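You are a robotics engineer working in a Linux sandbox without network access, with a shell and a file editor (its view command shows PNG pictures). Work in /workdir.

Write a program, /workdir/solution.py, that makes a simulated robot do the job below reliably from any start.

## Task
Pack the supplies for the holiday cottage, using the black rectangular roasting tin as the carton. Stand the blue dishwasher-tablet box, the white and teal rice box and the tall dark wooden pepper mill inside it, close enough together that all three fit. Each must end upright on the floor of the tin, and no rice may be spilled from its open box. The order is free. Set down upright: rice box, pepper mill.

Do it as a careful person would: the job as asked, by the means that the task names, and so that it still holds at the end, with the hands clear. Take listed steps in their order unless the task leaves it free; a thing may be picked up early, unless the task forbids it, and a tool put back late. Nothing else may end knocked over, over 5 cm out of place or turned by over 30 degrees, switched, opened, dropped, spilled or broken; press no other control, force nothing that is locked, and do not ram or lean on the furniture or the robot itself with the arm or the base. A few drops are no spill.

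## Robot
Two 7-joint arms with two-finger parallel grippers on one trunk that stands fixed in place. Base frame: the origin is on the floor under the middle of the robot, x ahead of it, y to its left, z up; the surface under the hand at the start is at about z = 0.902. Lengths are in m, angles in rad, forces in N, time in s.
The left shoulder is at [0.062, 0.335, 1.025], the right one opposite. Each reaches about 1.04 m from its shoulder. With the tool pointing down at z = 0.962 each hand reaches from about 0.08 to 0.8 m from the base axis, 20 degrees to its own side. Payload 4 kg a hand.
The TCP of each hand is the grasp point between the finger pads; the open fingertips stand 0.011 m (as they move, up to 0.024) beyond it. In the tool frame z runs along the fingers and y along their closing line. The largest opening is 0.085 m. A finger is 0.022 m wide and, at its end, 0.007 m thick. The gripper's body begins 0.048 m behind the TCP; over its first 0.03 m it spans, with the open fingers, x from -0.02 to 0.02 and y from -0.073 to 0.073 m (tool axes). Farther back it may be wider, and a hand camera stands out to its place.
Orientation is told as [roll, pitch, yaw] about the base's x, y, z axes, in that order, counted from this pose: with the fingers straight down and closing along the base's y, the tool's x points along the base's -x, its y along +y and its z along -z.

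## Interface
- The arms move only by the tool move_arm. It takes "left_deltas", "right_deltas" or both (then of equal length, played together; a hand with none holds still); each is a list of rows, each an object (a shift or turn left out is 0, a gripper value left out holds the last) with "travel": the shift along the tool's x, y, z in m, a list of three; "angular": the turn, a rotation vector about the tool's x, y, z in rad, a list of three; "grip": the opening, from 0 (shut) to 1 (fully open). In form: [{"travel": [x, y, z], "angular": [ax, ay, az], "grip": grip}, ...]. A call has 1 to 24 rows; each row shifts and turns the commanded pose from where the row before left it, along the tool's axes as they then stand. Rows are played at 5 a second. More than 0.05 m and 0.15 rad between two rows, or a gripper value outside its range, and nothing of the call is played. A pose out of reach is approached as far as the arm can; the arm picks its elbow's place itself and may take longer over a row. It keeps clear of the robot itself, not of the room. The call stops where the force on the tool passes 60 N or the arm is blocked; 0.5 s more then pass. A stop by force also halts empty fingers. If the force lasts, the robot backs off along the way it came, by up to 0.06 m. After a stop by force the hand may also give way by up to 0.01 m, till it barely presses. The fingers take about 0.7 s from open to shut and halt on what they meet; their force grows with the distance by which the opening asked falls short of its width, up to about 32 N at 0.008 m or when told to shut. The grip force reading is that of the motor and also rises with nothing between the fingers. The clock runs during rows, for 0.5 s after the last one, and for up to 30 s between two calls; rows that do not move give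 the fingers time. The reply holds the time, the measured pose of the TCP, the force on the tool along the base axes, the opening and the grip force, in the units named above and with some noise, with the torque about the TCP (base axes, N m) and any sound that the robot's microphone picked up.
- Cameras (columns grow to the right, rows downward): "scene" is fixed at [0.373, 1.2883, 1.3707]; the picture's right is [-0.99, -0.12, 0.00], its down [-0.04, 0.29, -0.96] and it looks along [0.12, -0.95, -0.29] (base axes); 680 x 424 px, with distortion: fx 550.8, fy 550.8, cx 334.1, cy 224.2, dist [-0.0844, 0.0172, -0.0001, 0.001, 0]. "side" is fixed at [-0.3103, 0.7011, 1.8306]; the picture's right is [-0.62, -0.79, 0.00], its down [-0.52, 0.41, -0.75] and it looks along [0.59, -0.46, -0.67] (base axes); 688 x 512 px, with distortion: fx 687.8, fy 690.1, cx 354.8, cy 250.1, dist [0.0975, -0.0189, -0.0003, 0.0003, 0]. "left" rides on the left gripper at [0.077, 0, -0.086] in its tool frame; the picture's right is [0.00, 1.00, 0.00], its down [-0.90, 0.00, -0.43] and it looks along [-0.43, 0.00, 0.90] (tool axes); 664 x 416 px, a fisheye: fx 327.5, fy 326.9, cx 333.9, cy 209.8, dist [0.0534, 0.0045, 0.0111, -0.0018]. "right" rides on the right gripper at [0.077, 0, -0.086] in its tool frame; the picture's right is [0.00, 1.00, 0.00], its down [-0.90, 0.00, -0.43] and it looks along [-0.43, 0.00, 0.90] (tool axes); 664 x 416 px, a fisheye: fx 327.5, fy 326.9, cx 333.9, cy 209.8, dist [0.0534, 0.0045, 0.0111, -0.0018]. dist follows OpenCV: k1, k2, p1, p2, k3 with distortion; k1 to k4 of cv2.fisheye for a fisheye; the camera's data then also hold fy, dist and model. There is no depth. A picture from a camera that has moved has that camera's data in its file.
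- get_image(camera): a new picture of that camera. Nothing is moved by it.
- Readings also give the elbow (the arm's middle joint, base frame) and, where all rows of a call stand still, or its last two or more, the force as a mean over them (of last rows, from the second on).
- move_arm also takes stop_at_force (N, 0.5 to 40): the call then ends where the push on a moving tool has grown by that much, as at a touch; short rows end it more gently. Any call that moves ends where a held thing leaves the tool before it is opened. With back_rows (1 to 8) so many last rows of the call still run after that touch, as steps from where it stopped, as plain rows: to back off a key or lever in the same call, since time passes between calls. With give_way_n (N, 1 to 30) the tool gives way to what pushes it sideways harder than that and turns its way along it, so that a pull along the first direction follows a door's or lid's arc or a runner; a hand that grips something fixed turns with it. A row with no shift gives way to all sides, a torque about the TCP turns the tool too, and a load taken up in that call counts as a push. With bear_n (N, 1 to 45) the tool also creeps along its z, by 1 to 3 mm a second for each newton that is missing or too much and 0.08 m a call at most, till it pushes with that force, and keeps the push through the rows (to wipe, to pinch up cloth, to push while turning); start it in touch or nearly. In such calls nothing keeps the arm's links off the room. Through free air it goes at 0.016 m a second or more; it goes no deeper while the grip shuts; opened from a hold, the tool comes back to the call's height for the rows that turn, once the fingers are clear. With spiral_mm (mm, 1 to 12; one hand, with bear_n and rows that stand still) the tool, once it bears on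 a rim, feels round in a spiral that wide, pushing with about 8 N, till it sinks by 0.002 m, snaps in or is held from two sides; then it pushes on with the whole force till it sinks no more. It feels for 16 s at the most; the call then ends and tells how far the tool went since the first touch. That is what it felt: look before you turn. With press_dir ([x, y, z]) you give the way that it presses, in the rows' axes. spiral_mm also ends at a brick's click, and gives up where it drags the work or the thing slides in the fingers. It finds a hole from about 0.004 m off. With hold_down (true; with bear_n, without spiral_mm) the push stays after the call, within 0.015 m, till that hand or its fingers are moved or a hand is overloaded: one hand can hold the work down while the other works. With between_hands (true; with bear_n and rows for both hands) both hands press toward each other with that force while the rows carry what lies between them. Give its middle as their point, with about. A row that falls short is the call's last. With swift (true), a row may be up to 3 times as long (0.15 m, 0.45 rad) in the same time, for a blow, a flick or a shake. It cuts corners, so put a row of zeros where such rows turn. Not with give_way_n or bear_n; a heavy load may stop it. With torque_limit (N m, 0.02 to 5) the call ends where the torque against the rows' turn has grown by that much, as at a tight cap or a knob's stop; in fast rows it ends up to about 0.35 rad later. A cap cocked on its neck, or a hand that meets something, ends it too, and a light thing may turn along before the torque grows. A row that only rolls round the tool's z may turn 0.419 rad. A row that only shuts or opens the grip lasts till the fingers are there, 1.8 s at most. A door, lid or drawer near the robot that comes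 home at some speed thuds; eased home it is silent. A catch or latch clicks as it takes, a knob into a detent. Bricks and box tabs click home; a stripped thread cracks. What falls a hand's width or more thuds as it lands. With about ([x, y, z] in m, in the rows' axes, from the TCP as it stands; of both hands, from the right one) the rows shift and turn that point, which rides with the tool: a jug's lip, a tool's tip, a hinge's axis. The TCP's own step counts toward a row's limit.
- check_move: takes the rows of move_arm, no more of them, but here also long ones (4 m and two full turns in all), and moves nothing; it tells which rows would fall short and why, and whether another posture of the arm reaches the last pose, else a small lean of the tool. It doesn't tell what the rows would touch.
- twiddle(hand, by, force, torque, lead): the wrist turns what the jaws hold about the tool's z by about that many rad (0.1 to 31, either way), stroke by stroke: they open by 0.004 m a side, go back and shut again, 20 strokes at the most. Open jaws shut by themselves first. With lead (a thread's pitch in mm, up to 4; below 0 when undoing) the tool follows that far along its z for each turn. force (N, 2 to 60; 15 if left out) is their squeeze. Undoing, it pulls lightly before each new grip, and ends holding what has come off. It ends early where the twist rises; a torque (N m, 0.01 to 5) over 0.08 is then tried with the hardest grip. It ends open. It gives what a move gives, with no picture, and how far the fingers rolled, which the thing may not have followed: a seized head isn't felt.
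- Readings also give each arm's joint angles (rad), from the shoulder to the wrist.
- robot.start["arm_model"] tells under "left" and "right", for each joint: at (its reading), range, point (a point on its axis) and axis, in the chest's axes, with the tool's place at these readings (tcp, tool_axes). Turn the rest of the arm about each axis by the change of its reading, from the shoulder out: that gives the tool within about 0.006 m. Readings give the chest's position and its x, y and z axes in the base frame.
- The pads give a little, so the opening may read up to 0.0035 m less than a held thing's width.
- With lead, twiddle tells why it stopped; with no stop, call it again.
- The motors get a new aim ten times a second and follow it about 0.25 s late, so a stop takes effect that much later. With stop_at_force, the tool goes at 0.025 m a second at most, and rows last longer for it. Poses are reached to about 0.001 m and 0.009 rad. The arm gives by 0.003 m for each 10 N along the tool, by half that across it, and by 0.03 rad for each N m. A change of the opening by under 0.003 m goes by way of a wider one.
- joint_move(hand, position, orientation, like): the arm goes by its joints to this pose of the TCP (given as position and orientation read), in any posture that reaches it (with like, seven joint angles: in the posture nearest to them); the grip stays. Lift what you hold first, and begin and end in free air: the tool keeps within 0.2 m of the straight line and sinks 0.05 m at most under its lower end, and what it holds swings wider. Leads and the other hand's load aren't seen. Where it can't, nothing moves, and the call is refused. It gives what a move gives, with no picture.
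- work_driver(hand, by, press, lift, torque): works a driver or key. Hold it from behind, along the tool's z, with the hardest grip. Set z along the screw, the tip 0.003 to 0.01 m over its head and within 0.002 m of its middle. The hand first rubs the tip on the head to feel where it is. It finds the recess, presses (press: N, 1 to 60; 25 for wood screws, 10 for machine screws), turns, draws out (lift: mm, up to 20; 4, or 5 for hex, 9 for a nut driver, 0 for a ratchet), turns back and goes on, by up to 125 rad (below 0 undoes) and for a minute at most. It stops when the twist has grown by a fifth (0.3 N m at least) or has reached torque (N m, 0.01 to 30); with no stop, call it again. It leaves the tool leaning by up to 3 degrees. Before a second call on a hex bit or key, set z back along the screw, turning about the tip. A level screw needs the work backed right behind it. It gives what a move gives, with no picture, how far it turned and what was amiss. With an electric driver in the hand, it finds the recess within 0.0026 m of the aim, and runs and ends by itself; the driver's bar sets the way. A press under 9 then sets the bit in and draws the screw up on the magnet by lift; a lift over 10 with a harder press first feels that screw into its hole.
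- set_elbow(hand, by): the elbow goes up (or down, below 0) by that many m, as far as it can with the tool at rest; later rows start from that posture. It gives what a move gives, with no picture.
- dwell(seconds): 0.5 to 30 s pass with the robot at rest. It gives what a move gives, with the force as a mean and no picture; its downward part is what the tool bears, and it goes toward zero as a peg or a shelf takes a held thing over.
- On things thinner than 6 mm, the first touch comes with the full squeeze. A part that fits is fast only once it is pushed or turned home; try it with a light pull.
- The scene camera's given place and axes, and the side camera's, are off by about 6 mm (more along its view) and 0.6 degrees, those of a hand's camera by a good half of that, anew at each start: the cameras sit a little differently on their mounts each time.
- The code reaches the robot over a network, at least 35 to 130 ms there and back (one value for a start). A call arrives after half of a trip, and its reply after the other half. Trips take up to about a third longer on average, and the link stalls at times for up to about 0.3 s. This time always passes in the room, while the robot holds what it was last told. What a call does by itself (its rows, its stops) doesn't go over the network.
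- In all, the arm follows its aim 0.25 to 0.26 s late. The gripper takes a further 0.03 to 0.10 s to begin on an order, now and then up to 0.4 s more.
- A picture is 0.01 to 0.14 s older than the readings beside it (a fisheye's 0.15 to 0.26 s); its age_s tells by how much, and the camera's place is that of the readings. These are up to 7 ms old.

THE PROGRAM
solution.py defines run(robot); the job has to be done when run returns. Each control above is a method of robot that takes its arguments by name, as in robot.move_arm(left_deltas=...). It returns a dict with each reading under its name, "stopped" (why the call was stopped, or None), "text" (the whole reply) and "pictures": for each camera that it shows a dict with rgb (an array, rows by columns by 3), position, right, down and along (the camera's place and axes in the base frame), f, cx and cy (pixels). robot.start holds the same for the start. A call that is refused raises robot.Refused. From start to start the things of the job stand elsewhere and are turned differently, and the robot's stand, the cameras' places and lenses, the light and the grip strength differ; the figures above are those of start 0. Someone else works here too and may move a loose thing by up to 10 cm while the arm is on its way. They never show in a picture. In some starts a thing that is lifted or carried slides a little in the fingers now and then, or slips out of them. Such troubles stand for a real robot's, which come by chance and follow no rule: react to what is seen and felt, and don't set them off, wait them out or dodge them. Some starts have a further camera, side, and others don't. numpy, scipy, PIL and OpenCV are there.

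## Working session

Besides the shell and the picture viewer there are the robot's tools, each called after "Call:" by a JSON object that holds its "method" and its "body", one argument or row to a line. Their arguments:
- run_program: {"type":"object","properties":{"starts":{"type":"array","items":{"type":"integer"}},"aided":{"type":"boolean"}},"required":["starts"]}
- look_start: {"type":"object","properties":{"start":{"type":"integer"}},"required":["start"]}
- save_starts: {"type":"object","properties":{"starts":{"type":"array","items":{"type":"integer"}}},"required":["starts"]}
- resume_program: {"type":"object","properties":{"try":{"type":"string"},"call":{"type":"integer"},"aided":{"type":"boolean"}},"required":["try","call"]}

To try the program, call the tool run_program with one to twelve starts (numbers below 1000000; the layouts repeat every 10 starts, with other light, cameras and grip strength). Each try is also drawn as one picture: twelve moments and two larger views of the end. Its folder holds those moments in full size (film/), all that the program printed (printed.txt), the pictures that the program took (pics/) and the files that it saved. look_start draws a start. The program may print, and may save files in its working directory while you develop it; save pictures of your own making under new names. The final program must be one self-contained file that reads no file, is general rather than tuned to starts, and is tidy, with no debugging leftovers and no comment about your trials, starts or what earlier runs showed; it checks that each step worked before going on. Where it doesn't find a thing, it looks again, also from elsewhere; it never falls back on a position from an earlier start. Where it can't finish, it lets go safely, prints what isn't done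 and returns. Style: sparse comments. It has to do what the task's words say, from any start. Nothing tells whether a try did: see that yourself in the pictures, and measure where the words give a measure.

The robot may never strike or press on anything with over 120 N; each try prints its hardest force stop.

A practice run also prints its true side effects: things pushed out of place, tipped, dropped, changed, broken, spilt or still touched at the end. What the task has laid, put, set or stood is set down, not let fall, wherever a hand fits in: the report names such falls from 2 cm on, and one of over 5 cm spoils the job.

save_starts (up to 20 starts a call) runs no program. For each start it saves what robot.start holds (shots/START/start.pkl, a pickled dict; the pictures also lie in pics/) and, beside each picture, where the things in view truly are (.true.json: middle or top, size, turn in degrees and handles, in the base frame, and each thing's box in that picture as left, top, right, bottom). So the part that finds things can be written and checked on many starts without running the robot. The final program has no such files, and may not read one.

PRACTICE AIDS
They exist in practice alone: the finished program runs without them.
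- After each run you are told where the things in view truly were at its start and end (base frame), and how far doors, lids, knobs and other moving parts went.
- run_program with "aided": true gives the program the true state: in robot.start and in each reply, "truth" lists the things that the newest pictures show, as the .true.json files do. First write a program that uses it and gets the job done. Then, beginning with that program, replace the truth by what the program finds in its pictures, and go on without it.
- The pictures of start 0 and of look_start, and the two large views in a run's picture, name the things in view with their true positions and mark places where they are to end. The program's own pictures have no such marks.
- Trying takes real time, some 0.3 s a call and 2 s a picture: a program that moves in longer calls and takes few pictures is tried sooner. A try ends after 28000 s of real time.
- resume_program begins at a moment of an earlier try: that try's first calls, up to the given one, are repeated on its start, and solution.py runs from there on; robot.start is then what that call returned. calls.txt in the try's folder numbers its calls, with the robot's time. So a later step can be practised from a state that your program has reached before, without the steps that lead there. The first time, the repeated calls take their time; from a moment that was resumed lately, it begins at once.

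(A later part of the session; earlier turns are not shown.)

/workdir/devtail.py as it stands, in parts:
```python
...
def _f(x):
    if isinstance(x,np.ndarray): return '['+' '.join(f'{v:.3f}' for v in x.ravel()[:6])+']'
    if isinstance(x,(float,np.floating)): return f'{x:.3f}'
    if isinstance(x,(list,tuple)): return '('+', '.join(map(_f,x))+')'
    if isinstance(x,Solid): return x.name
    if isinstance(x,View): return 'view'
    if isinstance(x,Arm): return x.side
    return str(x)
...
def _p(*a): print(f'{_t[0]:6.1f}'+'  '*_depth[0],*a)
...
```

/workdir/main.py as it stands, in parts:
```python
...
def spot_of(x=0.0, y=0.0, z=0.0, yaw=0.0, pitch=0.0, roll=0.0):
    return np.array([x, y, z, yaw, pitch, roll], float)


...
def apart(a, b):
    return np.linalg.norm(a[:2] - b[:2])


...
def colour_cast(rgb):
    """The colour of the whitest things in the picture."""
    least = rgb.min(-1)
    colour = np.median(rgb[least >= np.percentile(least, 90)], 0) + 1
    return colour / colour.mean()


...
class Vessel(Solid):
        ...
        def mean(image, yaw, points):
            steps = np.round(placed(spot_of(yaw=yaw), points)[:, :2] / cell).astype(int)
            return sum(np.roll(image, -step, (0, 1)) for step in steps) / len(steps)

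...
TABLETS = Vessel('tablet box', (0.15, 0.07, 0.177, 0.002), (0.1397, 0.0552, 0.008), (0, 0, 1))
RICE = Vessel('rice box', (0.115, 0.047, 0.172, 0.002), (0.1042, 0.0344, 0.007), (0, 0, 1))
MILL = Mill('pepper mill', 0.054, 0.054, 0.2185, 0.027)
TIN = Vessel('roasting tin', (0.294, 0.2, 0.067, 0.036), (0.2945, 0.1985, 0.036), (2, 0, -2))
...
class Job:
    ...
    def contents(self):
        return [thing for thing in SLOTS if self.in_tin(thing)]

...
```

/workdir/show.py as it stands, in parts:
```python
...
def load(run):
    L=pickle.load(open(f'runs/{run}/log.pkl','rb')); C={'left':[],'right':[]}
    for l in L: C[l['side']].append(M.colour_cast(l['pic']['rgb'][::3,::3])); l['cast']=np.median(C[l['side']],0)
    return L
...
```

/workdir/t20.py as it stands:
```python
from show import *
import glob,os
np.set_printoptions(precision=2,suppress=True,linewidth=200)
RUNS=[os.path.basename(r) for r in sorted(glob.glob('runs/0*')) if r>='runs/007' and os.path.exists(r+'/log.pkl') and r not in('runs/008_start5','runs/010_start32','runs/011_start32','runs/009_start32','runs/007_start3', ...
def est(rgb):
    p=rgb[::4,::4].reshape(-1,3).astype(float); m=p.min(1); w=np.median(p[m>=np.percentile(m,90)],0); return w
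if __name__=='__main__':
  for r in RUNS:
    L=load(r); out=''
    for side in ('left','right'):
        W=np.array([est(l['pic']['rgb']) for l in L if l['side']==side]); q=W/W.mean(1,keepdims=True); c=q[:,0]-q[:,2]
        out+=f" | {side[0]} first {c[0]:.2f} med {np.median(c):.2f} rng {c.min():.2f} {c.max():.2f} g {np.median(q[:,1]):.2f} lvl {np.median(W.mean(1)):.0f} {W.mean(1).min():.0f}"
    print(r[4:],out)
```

Call:
{"method": "save_starts", "body": {
  "starts": [200,201,202,203,204,205,206,207,208,209,210,211,212,213,214,215,216,217,218,219]
}}

```text
shots/200: start.pkl, pics/000_scene.true.json, pics/000_right.true.json, pics/000_left.true.json, pics/000_side.true.json
shots/201: start.pkl, pics/000_scene.true.json, pics/000_right.true.json, pics/000_left.true.json, pics/000_side.true.json
shots/202: start.pkl, pics/000_scene.true.json, pics/000_right.true.json, pics/000_left.true.json, pics/000_side.true.json
shots/203: start.pkl, pics/000_scene.true.json, pics/000_right.true.json, pics/000_left.true.json, pics/000_side.true.json
shots/204: start.pkl, pics/000_scene.true.json, pics/000_right.true.json, pics/000_left.true.json, pics/000_side.true.json
shots/205: start.pkl, pics/000_scene.true.json, pics/000_right.true.json, pics/000_left.true.json, pics/000_side.true.json
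shots/206: start.pkl, pics/000_scene.true.json, pics/000_right.true.json, pics/000_left.true.json, pics/000_side.true.json
shots/207: start.pkl, pics/000_scene.true.json, pics/000_right.true.json, pics/000_left.true.json, pics/000_side.true.json
shots/208: start.pkl, pics/000_scene.true.json, pics/000_right.true.json, pics/000_left.true.json, pics/000_side.true.json
shots/209: start.pkl, pics/000_scene.true.json, pics/000_right.true.json, pics/000_left.true.json, pics/000_side.true.json
shots/210: start.pkl, pics/000_scene.true.json, pics/000_right.true.json, pics/000_left.true.json, pics/000_side.true.json
shots/211: start.pkl, pics/000_scene.true.json, pics/000_right.true.json, pics/000_left.true.json, pics/000_side.true.json
shots/212: start.pkl, pics/000_scene.true.json, pics/000_right.true.json, pics/000_left.true.json, pics/000_side.true.json
shots/213: start.pkl, pics/000_scene.true.json, pics/000_right.true.json, pics/000_left.true.json, pics/000_side.true.json
shots/214: start.pkl, pics/000_scene.true.json, pics/000_right.true.json, pics/000_left.true.json, pics/000_side.true.json
shots/215: start.pkl, pics/000_scene.true.json, pics/000_right.true.json, pics/000_left.true.json, pics/000_side.true.json
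shots/216: start.pkl, pics/000_scene.true.json, pics/000_right.true.json, pics/000_left.true.json, pics/000_side.true.json
shots/217: start.pkl, pics/000_scene.true.json, pics/000_right.true.json, pics/000_left.true.json, pics/000_side.true.json
shots/218: start.pkl, pics/000_scene.true.json, pics/000_right.true.json, pics/000_left.true.json, pics/000_side.true.json
shots/219: start.pkl, pics/000_scene.true.json, pics/000_right.true.json, pics/000_left.true.json, pics/000_side.true.json
```

```bash
cd /workdir; python - <<'E'
import pickle,glob,numpy as np,cv2
import main as M
np.set_printoptions(precision=2,suppress=True,linewidth=200)
rows=[]
for f in sorted(glob.glob('shots/*/start.pkl')):
    s=pickle.load(open(f,'rb'))
    for side in ('left','right'):
        im=s['pictures'][side]['rgb']; c=M.colour_cast(im); g=im.astype(np.float32).mean(-1)
        lap=cv2.Laplacian(g,cv2.CV_32F); noise=np.median(abs(lap))/3
        gr=np.hypot(*np.gradient(g)); gs=np.hypot(*np.gradient(cv2.GaussianBlur(g,(0,0),2)))
        rows.append((int(f.split('/')[1]),side=='left',c[0]-c[2],c[1],np.percentile(g,92),(g>250).mean(),noise,np.percentile(gr,99.5)/np.percentile(gs,99.5),s['pictures'][side]['f']))
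a=np.array(rows)
for k,n in enumerate(['cast','green','lvl92','sat','noise','sharp','f']):
    o=np.argsort(a[:,k+2]); print(n,np.percentile(a[:,k+2],[0,5,50,95,100]),'lo',a[o[:2],:2].astype(int).tolist(),'hi',a[o[-2:],:2].astype(int).tolist())
E
for m in bn dn h w c; do echo == $m; OMP_NUM_THREADS=1 python t24.py $m 4; done
```

```text
cast [-0.12 -0.07  0.01  0.12  0.13] lo [[202, 0], [218, 0]] hi [[219, 1], [201, 1]]
green [0.99 0.99 1.   1.01 1.02] lo [[213, 0], [218, 1]] hi [[6, 0], [13, 1]]
lvl92 [162.67 171.85 201.33 235.73 246.  ] lo [[214, 1], [210, 1]] hi [[203, 0], [19, 0]]
sat [0.   0.   0.   0.03 0.06] lo [[0, 0], [15, 0]] hi [[6, 0], [19, 0]]
noise [0.78 0.78 0.89 1.   1.  ] lo [[205, 0], [214, 1]] hi [[18, 1], [202, 1]]
sharp [1.79 1.86 2.23 2.67 2.96] lo [[203, 0], [0, 0]] hi [[16, 0], [206, 0]]
f [327.5 327.5 327.5 327.5 327.5] lo [[0, 1], [0, 0]] hi [[9, 1], [9, 0]]
== bn
start76 | roas 0.94/0.68 e2 z-2 pepp 1.00/0.32 e2 z-1 | rice 0.99/0.69 e3 z-0 tabl 0.96/0.58 e1 z0 ledge 2
start77 | roas 0.94/0.66 e1 z-0 pepp 0.98/0.40 e1 z0 | rice 0.96/0.60 e2 z-2 tabl 0.91/0.57 e2 z-2 ledge 0
start78 | roas 0.97/0.65 e0 z-1 pepp 0.98/0.34 e1 z0 | rice 0.93/0.61 e3 z1 tabl 0.90/0.50 e2 z2 ledge 0
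start79 | roas 1.00/0.65 e1 z-1 pepp 0.99/0.39 e1 z-0 | rice 0.96/0.57 e2 z-2 tabl 0.93/0.54 e3 z-0 ledge 0
== dn
start76 | roas 0.98/0.76 e2 z-2 pepp 1.00/0.50 e1 z-0 | rice 1.00/0.80 e2 z-2 tabl 0.97/0.69 e1 z-1 ledge 4
start77 | roas 0.97/0.77 e0 z0 pepp 1.00/0.46 e1 z0 | rice 0.96/0.68 e3 z-1 tabl 0.95/0.64 e3 z0 ledge 0
start78 | roas 0.97/0.77 e0 z-2 pepp 1.00/0.42 e1 z-0 | rice 0.97/0.70 e2 z-0 tabl 0.95/0.62 e2 z1 ledge 0
start79 | roas 1.00/0.77 e1 z-1 pepp 0.99/0.45 e0 z-0 | rice 0.99/0.66 e2 z-2 tabl 0.98/0.67 e3 z-0 ledge 2
== h
start76 | roas 0.97/0.40 e2 z-2 pepp 1.00/0.32 e1 z-1 | rice 1.00/0.55 e2 z-1 tabl 0.98/0.50 e1 z-1 ledge 2
start77 | roas 0.97/0.45 e0 z-0 pepp 1.00/0.35 e1 z1 | rice 0.98/0.53 e1 z-1 tabl 0.94/0.52 e2 z-1 ledge 0
start78 | roas 0.99/0.48 e0 z-1 pepp 1.00/0.29 e1 z1 | rice 0.96/0.52 e2 z-1 tabl 0.96/0.34 e3 z-0 ledge 0
start79 | roas 1.00/0.45 e1 z-0 pepp 1.00/0.42 e1 z0 | rice 0.99/0.51 e2 z-2 tabl 0.97/0.48 e3 z-1 ledge 0
== w
start76 | roas 0.97/0.40 e2 z-2 pepp 1.00/0.41 e2 z-1 | rice 1.00/0.56 e2 z-1 tabl 0.97/0.50 e1 z-1 ledge 2
start77 | roas 0.97/0.44 e0 z0 pepp 1.00/0.36 e1 z1 | rice 0.98/0.53 e2 z-1 tabl 0.95/0.50 e2 z-0 ledge 0
start78 | roas 1.00/0.45 e0 z-1 pepp 1.00/0.31 e1 z1 | rice 0.96/0.52 e2 z-1 tabl 0.95/0.50 e2 z-0 ledge 0
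start79 | roas 1.00/0.46 e1 z-1 pepp 1.00/0.31 e1 z-0 | rice 0.98/0.51 e2 z-2 tabl 0.97/0.48 e3 z-0 ledge 0
== c
start76 | roas 0.98/0.41 e2 z-2 pepp 1.00/0.42 e2 z-1 | rice 1.00/0.55 e2 z-1 tabl 0.98/0.50 e1 z-1 ledge 2
start77 | roas 0.98/0.45 e0 z-0 pepp 1.00/0.37 e1 z1 | rice 0.98/0.53 e2 z-1 tabl 0.95/0.51 e2 z-0 ledge 0
start78 | roas 0.99/0.45 e0 z-1 pepp 1.00/0.33 e1 z1 | rice 0.96/0.53 e2 z-1 tabl 0.95/0.49 e2 z0 ledge 0
start79 | roas 1.00/0.46 e1 z-1 pepp 1.00/0.38 e1 z-0 | rice 0.98/0.51 e2 z-2 tabl 0.97/0.47 e3 z-0 ledge 0
```

```bash
cd /workdir; cat > inject.py <<'E'

# dev only: make beliefs wrong
_S={'todo':[]}
_LAY={0:(.613,-.297),5:(.56,-.233),6:(.529,-.242),8:(.609,-.252),1:(.69,-.259),2:(.642,-.328),3:(.601,-.28),4:(.559,-.276),7:(.647,-.3),9:(.699,-.339)}
_PLAN={
 5:[('first',),('goal',TABLETS,(0,.016)),('goal',RICE,(0,.016))],
 6:[('first',)],
 0:[('pick',RICE,'right',(-.06,0)),('enter',RICE,(.04,.03)),('pick',MILL,'left',(-.05,0)),('goal',MILL,(-.02,0))],
 8:[('hover',RICE,'left',(.03,0)),('hover',TABLETS,'left',(0,.05)),('hover',MILL,'left',(0,.025)),('enter',TABLETS,(-.03,.03)),('enter',MILL,(-.03,.03))],
}
def _take(*key):
    for e in _S['todo']:
        if e[:len(key)]==key: _S['todo'].remove(e); _p('INJECT',_f(e)); return spot_of(*e[-1])
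_sv=Job.survey
def _survey(s,arm,*a):
    _sv(s,arm,*a)
    if arm is s.right:
        k=min(_LAY,key=lambda k:apart(np.array(_LAY[k]),s.spots[TABLETS])); _S['todo']=list(_PLAN.get(k,[])); _S['first']=('first',) in _S['todo']
Job.survey=_survey
_pk=Job.pack
def _pack(s,t):
    if _S.pop('first',False): _pk(s,TABLETS)
    _pk(s,t)
Job.pack=_pack
_pi=Job.pick
def _pick(s,t,spot,*a):
    d=_take('pick',t,s.arm.side); _S['in']=t
    try: return _pi(s,t,spot if d is None else spot+d,*a)
    finally: _S['in']=None
Job.pick=_pick
_up=Job.update
def _update(s,t,*a):
    r=_up(s,t,*a)
    if r and _S.get('in') is t:
        d=_take('hover',t,s.arm.side)
        if d is not None: s.spots[t]=s.spots[t]+d
    return r
Job.update=_update
_en=Job.enter
def _enter(s,t,start,goal):
    d=_take('enter',t)
    if d is not None:
        for x in s.contents()+[TIN]: s.spots[x]=s.spots[x]+d
        goal=goal+d
    d=_take('goal',t)
    return _en(s,t,start,goal if d is None else goal+d)
Job.enter=_enter
E
cat main.py devtail.py inject.py > solution.py; python -c "import solution"
```

```text
(no output)
```

Call:
{"method": "run_program", "body": {
  "starts": [80,85,86,88],
  "aided": true
}}

```text
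start 80: the program ran to its end; ended at 548 s after 269 calls; force stops 0; side effects: none; picture: runs/017_start80/film.png
truly, at the start (base frame, m): dishwasher tablet box middle [0.613, -0.297, 0.992], turned 101.0 degrees; roasting tin top [0.43, 0.39, 0.908], turned 0.0 degrees; fragrant rice box middle [0.478, -0.226, 0.989], turned 12.0 degrees; pepper mill middle [0.772, 0.431, 0.981], turned -90.0 degrees; roasting tin middle [0.43, 0.39, 0.936], turned 0.0 degrees; teaspoon middle [0.45, 0.535, 0.911], turned 5.0 degrees; mug middle [0.42, 0.62, 0.951], turned 110.0 degrees; soap dispenser pump middle [0.59, 0.58, 1.062], slid to -0.0 (shut 0.0, open 0.013); tap spout middle [0.714, -0.16, 1.16], turned to -0.0 degrees (shut 0.0, open 40.0); soap dispenser middle [0.59, 0.57, 0.972], turned -90.0 degrees; washing-up liquid cap middle [0.685, 0.515, 1.12], turned -55.0 degrees; table spoon middle [0.701, 0.343, 0.99], turned 129.0 degrees; small whisk middle [0.701, 0.332, 1.004], turned -69.0 degrees; tap lever middle [0.731, -0.141, 1.01], turned to 0.0 degrees (shut 0.0, open 30.0); washing-up liquid middle [0.685, 0.515, 1.015], turned -55.0 degrees; dishwasher tablet middle [0.604, -0.251, 0.928], turned 101.0 degrees
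truly, at the end (base frame, m): dishwasher tablet box middle [0.461, 0.357, 0.995], turned 180.0 degrees; roasting tin top [0.43, 0.39, 0.908], turned 0.0 degrees; fragrant rice box middle [0.34, 0.392, 0.993], turned 90.0 degrees; pepper mill middle [0.491, 0.429, 0.985], turned -178.0 degrees; pepper mill head middle [0.491, 0.429, 1.091], turned to -0.0 degrees (shut 0.0, open 360.0); tap spout middle [0.714, -0.16, 1.16], turned to -0.0 degrees (shut 0.0, open 40.0); washing-up liquid cap middle [0.685, 0.515, 1.12], turned -55.0 degrees; small whisk middle [0.701, 0.332, 1.004], turned -69.0 degrees; dishwasher tablet middle [0.445, 0.358, 0.932], turned 180.0 degrees; dishwasher tablet middle [0.478, 0.358, 0.932], turned 180.0 degrees; dishwasher tablet middle [0.415, 0.358, 0.932], turned -180.0 degrees; table spoon middle [0.701, 0.343, 0.99], turned 129.0 degrees; dishwasher tablet middle [0.509, 0.357, 0.932], turned -180.0 degrees; roasting tin middle [0.43, 0.39, 0.936], turned 0.0 degrees; dishwasher tablet middle [0.445, 0.357, 0.918], turned -180.0 degrees; soap dispenser pump middle [0.59, 0.58, 1.062], slid to -0.0 (shut 0.0, open 0.013)
truly, parts that move: soap dispenser pump slides from 0 (shut) to 13 (open) mm: -0 at the start, -0 to -0 on the way, -0 at the end; tap spout turns from 0 (shut) to 40 (open) degrees: -0 at the start, -0 to -0 on the way, -0 at the end; tap lever turns from 0 (shut) to 30 (open) degrees: 0 at the start, 0 to 0 on the way, 0 at the end; tap heat collar turns from 0 (shut) to 70 (open) degrees: 0 at the start, 0 to 0 on the way, 0 at the end; pepper mill head turns from 0 (shut) to 360 (open) degrees: -0 at the start, -0 to -0 on the way, -0 at the end; cup shelf turns from 85 (shut) to 0 (open) degrees: -0 at the start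, -0 to -0 on the way, -0 at the end; spray bottle trigger turns from 0 (shut) to 20 (open) degrees: -0 at the start, -0 to -0 on the way, -0 at the end; dish rack wing turns from 72 (shut) to 0 (open) degrees: -0 at the start, -0 to -0 on the way, -0 at the end
All three stand in the tin. looks 83 t 547.5 picks 10 short 0 swings 10 moved 1

start 85: the program ran to its end; ended at 452 s after 217 calls; force stops 0; side effects: none; picture: runs/017_start85/film.png
truly, at the start (base frame, m): dishwasher tablet box middle [0.56, -0.233, 0.991], turned -13.0 degrees; roasting tin top [0.43, 0.39, 0.908], turned 0.0 degrees; fragrant rice box middle [0.506, -0.355, 0.99], turned 1.0 degrees; pepper mill middle [0.772, 0.431, 0.981], turned -90.0 degrees; soap dispenser pump middle [0.59, 0.58, 1.062], slid to -0.0 (shut 0.0, open 0.013); roasting tin middle [0.43, 0.39, 0.936], turned 0.0 degrees; washing-up liquid cap middle [0.685, 0.515, 1.12], turned -55.0 degrees; teaspoon middle [0.45, 0.535, 0.911], turned 5.0 degrees; soap dispenser middle [0.59, 0.57, 0.972], turned -90.0 degrees; mug middle [0.42, 0.62, 0.951], turned 110.0 degrees; table spoon middle [0.701, 0.343, 0.99], turned 129.0 degrees; small whisk middle [0.701, 0.332, 1.004], turned -69.0 degrees; washing-up liquid middle [0.685, 0.515, 1.015], turned -55.0 degrees; fork middle [0.716, 0.368, 0.984], turned -38.0 degrees; bowl scraper middle [0.726, 0.318, 0.997], turned -64.0 degrees; pepper mill head middle [0.772, 0.431, 1.087], turned to -0.0 degrees (shut 0.0, open 360.0)
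truly, at the end (base frame, m): dishwasher tablet box middle [0.458, 0.359, 0.995], turned 0.0 degrees; roasting tin top [0.43, 0.39, 0.908], turned 0.0 degrees; fragrant rice box middle [0.34, 0.391, 0.993], turned 91.0 degrees; pepper mill middle [0.488, 0.435, 0.985], turned -173.0 degrees; pepper mill head middle [0.488, 0.435, 1.091], turned to -0.0 degrees (shut 0.0, open 360.0); small whisk middle [0.701, 0.332, 1.004], turned -69.0 degrees; tap spout middle [0.714, -0.16, 1.16], turned to -0.0 degrees (shut 0.0, open 40.0); washing-up liquid cap middle [0.685, 0.515, 1.12], turned -55.0 degrees; dishwasher tablet middle [0.442, 0.36, 0.932], turned 0.0 degrees; dishwasher tablet middle [0.474, 0.359, 0.932], turned 0.0 degrees; dishwasher tablet middle [0.409, 0.359, 0.932], turned 0.0 degrees; table spoon middle [0.701, 0.343, 0.99], turned 129.0 degrees; dishwasher tablet middle [0.505, 0.359, 0.932], turned 0.0 degrees; roasting tin middle [0.43, 0.39, 0.936], turned 0.0 degrees; soap dispenser pump middle [0.59, 0.58, 1.062], slid to -0.0 (shut 0.0, open 0.013); bowl scraper middle [0.726, 0.318, 0.997], turned -64.0 degrees
truly, parts that move: soap dispenser pump slides from 0 (shut) to 13 (open) mm: -0 at the start, -0 to -0 on the way, -0 at the end; pepper mill head turns from 0 (shut) to 360 (open) degrees: -0 at the start, -0 to -0 on the way, -0 at the end; tap spout turns from 0 (shut) to 40 (open) degrees: -0 at the start, -0 to -0 on the way, -0 at the end; tap lever turns from 0 (shut) to 30 (open) degrees: 0 at the start, 0 to 0 on the way, 0 at the end; cup shelf turns from 85 (shut) to 0 (open) degrees: -0 at the start, -0 to -0 on the way, -0 at the end; spray bottle trigger turns from 0 (shut) to 20 (open) degrees: -0 at the start, -0 to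 -0 on the way, -0 at the end; dish rack wing turns from 72 (shut) to 0 (open) degrees: -0 at the start, -0 to -0 on the way, -0 at the end; tap heat collar turns from 0 (shut) to 70 (open) degrees: 0 at the start, 0 to 0 on the way, 0 at the end
All three stand in the tin. looks 66 t 451.6 picks 7 short 0 swings 9 moved 0

start 86: the program ran to its end; ended at 378 s after 179 calls; force stops 0; side effects: none; picture: runs/017_start86/film.png
truly, at the start (base frame, m): dishwasher tablet box middle [0.529, -0.242, 0.992], turned -98.0 degrees; roasting tin top [0.43, 0.44, 0.908], turned 0.0 degrees; fragrant rice box middle [0.44, -0.277, 0.99], turned -90.0 degrees; pepper mill middle [0.772, 0.481, 0.981], turned -90.0 degrees; roasting tin middle [0.43, 0.44, 0.936], turned 0.0 degrees; soap dispenser pump middle [0.59, 0.63, 1.062], slid to -0.0 (shut 0.0, open 0.013); teaspoon middle [0.45, 0.585, 0.911], turned 5.0 degrees; mug middle [0.42, 0.67, 0.951], turned 110.0 degrees; table spoon middle [0.701, 0.393, 0.99], turned 129.0 degrees; washing-up liquid cap middle [0.685, 0.565, 1.12], turned -55.0 degrees; small whisk middle [0.701, 0.382, 1.004], turned -69.0 degrees; tap spout middle [0.714, -0.11, 1.16], turned to -0.0 degrees (shut 0.0, open 40.0); soap dispenser middle [0.59, 0.62, 0.972], turned -90.0 degrees; dishwasher tablet middle [0.535, -0.196, 0.928], turned -98.0 degrees; bowl scraper middle [0.726, 0.368, 0.997], turned -64.0 degrees; fork middle [0.716, 0.418, 0.984], turned -38.0 degrees
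truly, at the end (base frame, m): dishwasher tablet box middle [0.458, 0.41, 0.995], turned 0.0 degrees; roasting tin top [0.43, 0.44, 0.908], turned 0.0 degrees; fragrant rice box middle [0.34, 0.442, 0.993], turned -90.0 degrees; pepper mill middle [0.489, 0.481, 0.985], turned -173.0 degrees; pepper mill head middle [0.489, 0.481, 1.091], turned to 0.0 degrees (shut 0.0, open 360.0); small whisk middle [0.701, 0.382, 1.004], turned -69.0 degrees; table spoon middle [0.701, 0.393, 0.99], turned 129.0 degrees; dishwasher tablet middle [0.442, 0.41, 0.932], turned 0.0 degrees; dishwasher tablet middle [0.474, 0.41, 0.932], turned 0.0 degrees; dishwasher tablet middle [0.41, 0.41, 0.932], turned 0.0 degrees; dishwasher tablet middle [0.506, 0.409, 0.932], turned 0.0 degrees; tap spout middle [0.714, -0.11, 1.16], turned to -0.0 degrees (shut 0.0, open 40.0); dishwasher tablet middle [0.442, 0.41, 0.918], turned 0.0 degrees; roasting tin middle [0.43, 0.44, 0.936], turned 0.0 degrees; dishwasher tablet middle [0.474, 0.41, 0.918], turned 0.0 degrees; dish rack wing middle [0.626, -0.551, 1.04], turned to -0.0 degrees (shut 72.0, open 0.0)
truly, parts that move: soap dispenser pump slides from 0 (shut) to 13 (open) mm: -0 at the start, -0 to -0 on the way, -0 at the end; tap spout turns from 0 (shut) to 40 (open) degrees: -0 at the start, -0 to -0 on the way, -0 at the end; pepper mill head turns from 0 (shut) to 360 (open) degrees: -0 at the start, -0 to -0 on the way, 0 at the end; dish rack wing turns from 72 (shut) to 0 (open) degrees: -0 at the start, -0 to -0 on the way, -0 at the end; cup shelf turns from 85 (shut) to 0 (open) degrees: -0 at the start, -0 to -0 on the way, -0 at the end; spray bottle trigger turns from 0 (shut) to 20 (open) degrees: -0 at the start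, -0 to -0 on the way, -0 at the end; tap lever turns from 0 (shut) to 30 (open) degrees: 0 at the start, 0 to 0 on the way, 0 at the end; tap heat collar turns from 0 (shut) to 70 (open) degrees: 0 at the start, 0 to 0 on the way, 0 at the end
All three stand in the tin. looks 56 t 378.3 picks 5 short 0 swings 8 moved 0

start 88: the program ran to its end; ended at 570 s after 275 calls; force stops 0; side effects: pepper mill tipped; pepper mill was let fall 4 cm into its place; picture: runs/017_start88/film.png
truly, at the start (base frame, m): dishwasher tablet box middle [0.609, -0.252, 0.991], turned -13.0 degrees; roasting tin top [0.48, 0.39, 0.908], turned 0.0 degrees; fragrant rice box middle [0.49, -0.327, 0.99], turned -90.0 degrees; pepper mill middle [0.822, 0.431, 0.981], turned -90.0 degrees; dish rack middle [0.671, -0.619, 1.049], turned -90.0 degrees; dish rack wing middle [0.676, -0.601, 1.04], turned to -0.0 degrees (shut 72.0, open 0.0); cup shelf middle [0.679, -0.468, 0.965], turned to -0.0 degrees (shut 85.0, open 0.0); roasting tin middle [0.48, 0.39, 0.936], turned 0.0 degrees; dishwasher tablet middle [0.593, -0.249, 0.928], turned -13.0 degrees; table spoon middle [0.751, 0.343, 0.99], turned 129.0 degrees; small whisk middle [0.751, 0.332, 1.004], turned -69.0 degrees; dishwasher tablet middle [0.625, -0.256, 0.928], turned -13.0 degrees; dishwasher tablet middle [0.656, -0.264, 0.928], turned -13.0 degrees; teaspoon middle [0.5, 0.535, 0.911], turned 5.0 degrees; bowl scraper middle [0.776, 0.318, 0.997], turned -64.0 degrees; soap dispenser pump middle [0.64, 0.58, 1.062], slid to -0.0 (shut 0.0, open 0.013)
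truly, at the end (base frame, m): dishwasher tablet box middle [0.508, 0.361, 0.995], turned 0.0 degrees; roasting tin top [0.48, 0.39, 0.908], turned 0.0 degrees; fragrant rice box middle [0.389, 0.391, 0.993], turned -90.0 degrees; pepper mill middle [0.832, 0.528, 0.973], turned -108.0 degrees; dishwasher tablet middle [0.491, 0.361, 0.932], turned 0.0 degrees; dishwasher tablet middle [0.523, 0.361, 0.932], turned 0.0 degrees; roasting tin middle [0.48, 0.39, 0.936], turned 0.0 degrees; dishwasher tablet middle [0.555, 0.361, 0.932], turned 0.0 degrees; washing-up liquid cap middle [0.735, 0.515, 1.12], turned -55.0 degrees; small whisk middle [0.751, 0.332, 1.004], turned -69.0 degrees; tap spout middle [0.764, -0.159, 1.16], turned to -0.0 degrees (shut 0.0, open 40.0); soap dispenser pump middle [0.64, 0.58, 1.062], slid to -0.0 (shut 0.0, open 0.013); table spoon middle [0.751, 0.343, 0.99], turned 129.0 degrees; cup shelf middle [0.679, -0.468, 0.965], turned to -0.0 degrees (shut 85.0, open 0.0); bowl scraper middle [0.776, 0.318, 0.997], turned -64.0 degrees; dish rack wing middle [0.676, -0.601, 1.04], turned to -0.0 degrees (shut 72.0, open 0.0)
truly, parts that move: dish rack wing turns from 72 (shut) to 0 (open) degrees: -0 at the start, -0 to -0 on the way, -0 at the end; cup shelf turns from 85 (shut) to 0 (open) degrees: -0 at the start, -0 to -0 on the way, -0 at the end; soap dispenser pump slides from 0 (shut) to 13 (open) mm: -0 at the start, -0 to -0 on the way, -0 at the end; tap spout turns from 0 (shut) to 40 (open) degrees: -0 at the start, -0 to -0 on the way, -0 at the end; spray bottle trigger turns from 0 (shut) to 20 (open) degrees: -0 at the start, -0 to -0 on the way, -0 at the end; pepper mill head turns from 0 (shut) to 360 (open) degrees: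 -0 at the start, -4.9 to -0 on the way, -4.9 at the end; tap lever turns from 0 (shut) to 30 (open) degrees: 0 at the start, 0 to 0 on the way, 0 at the end; tap heat collar turns from 0 (shut) to 70 (open) degrees: 0 at the start, 0 to 0 on the way, 0 at the end
Stopped: lost sight of the pepper mill. Not packed: pepper mill. looks 84 t 569.8 picks 9 short 0 swings 13 moved 1
```

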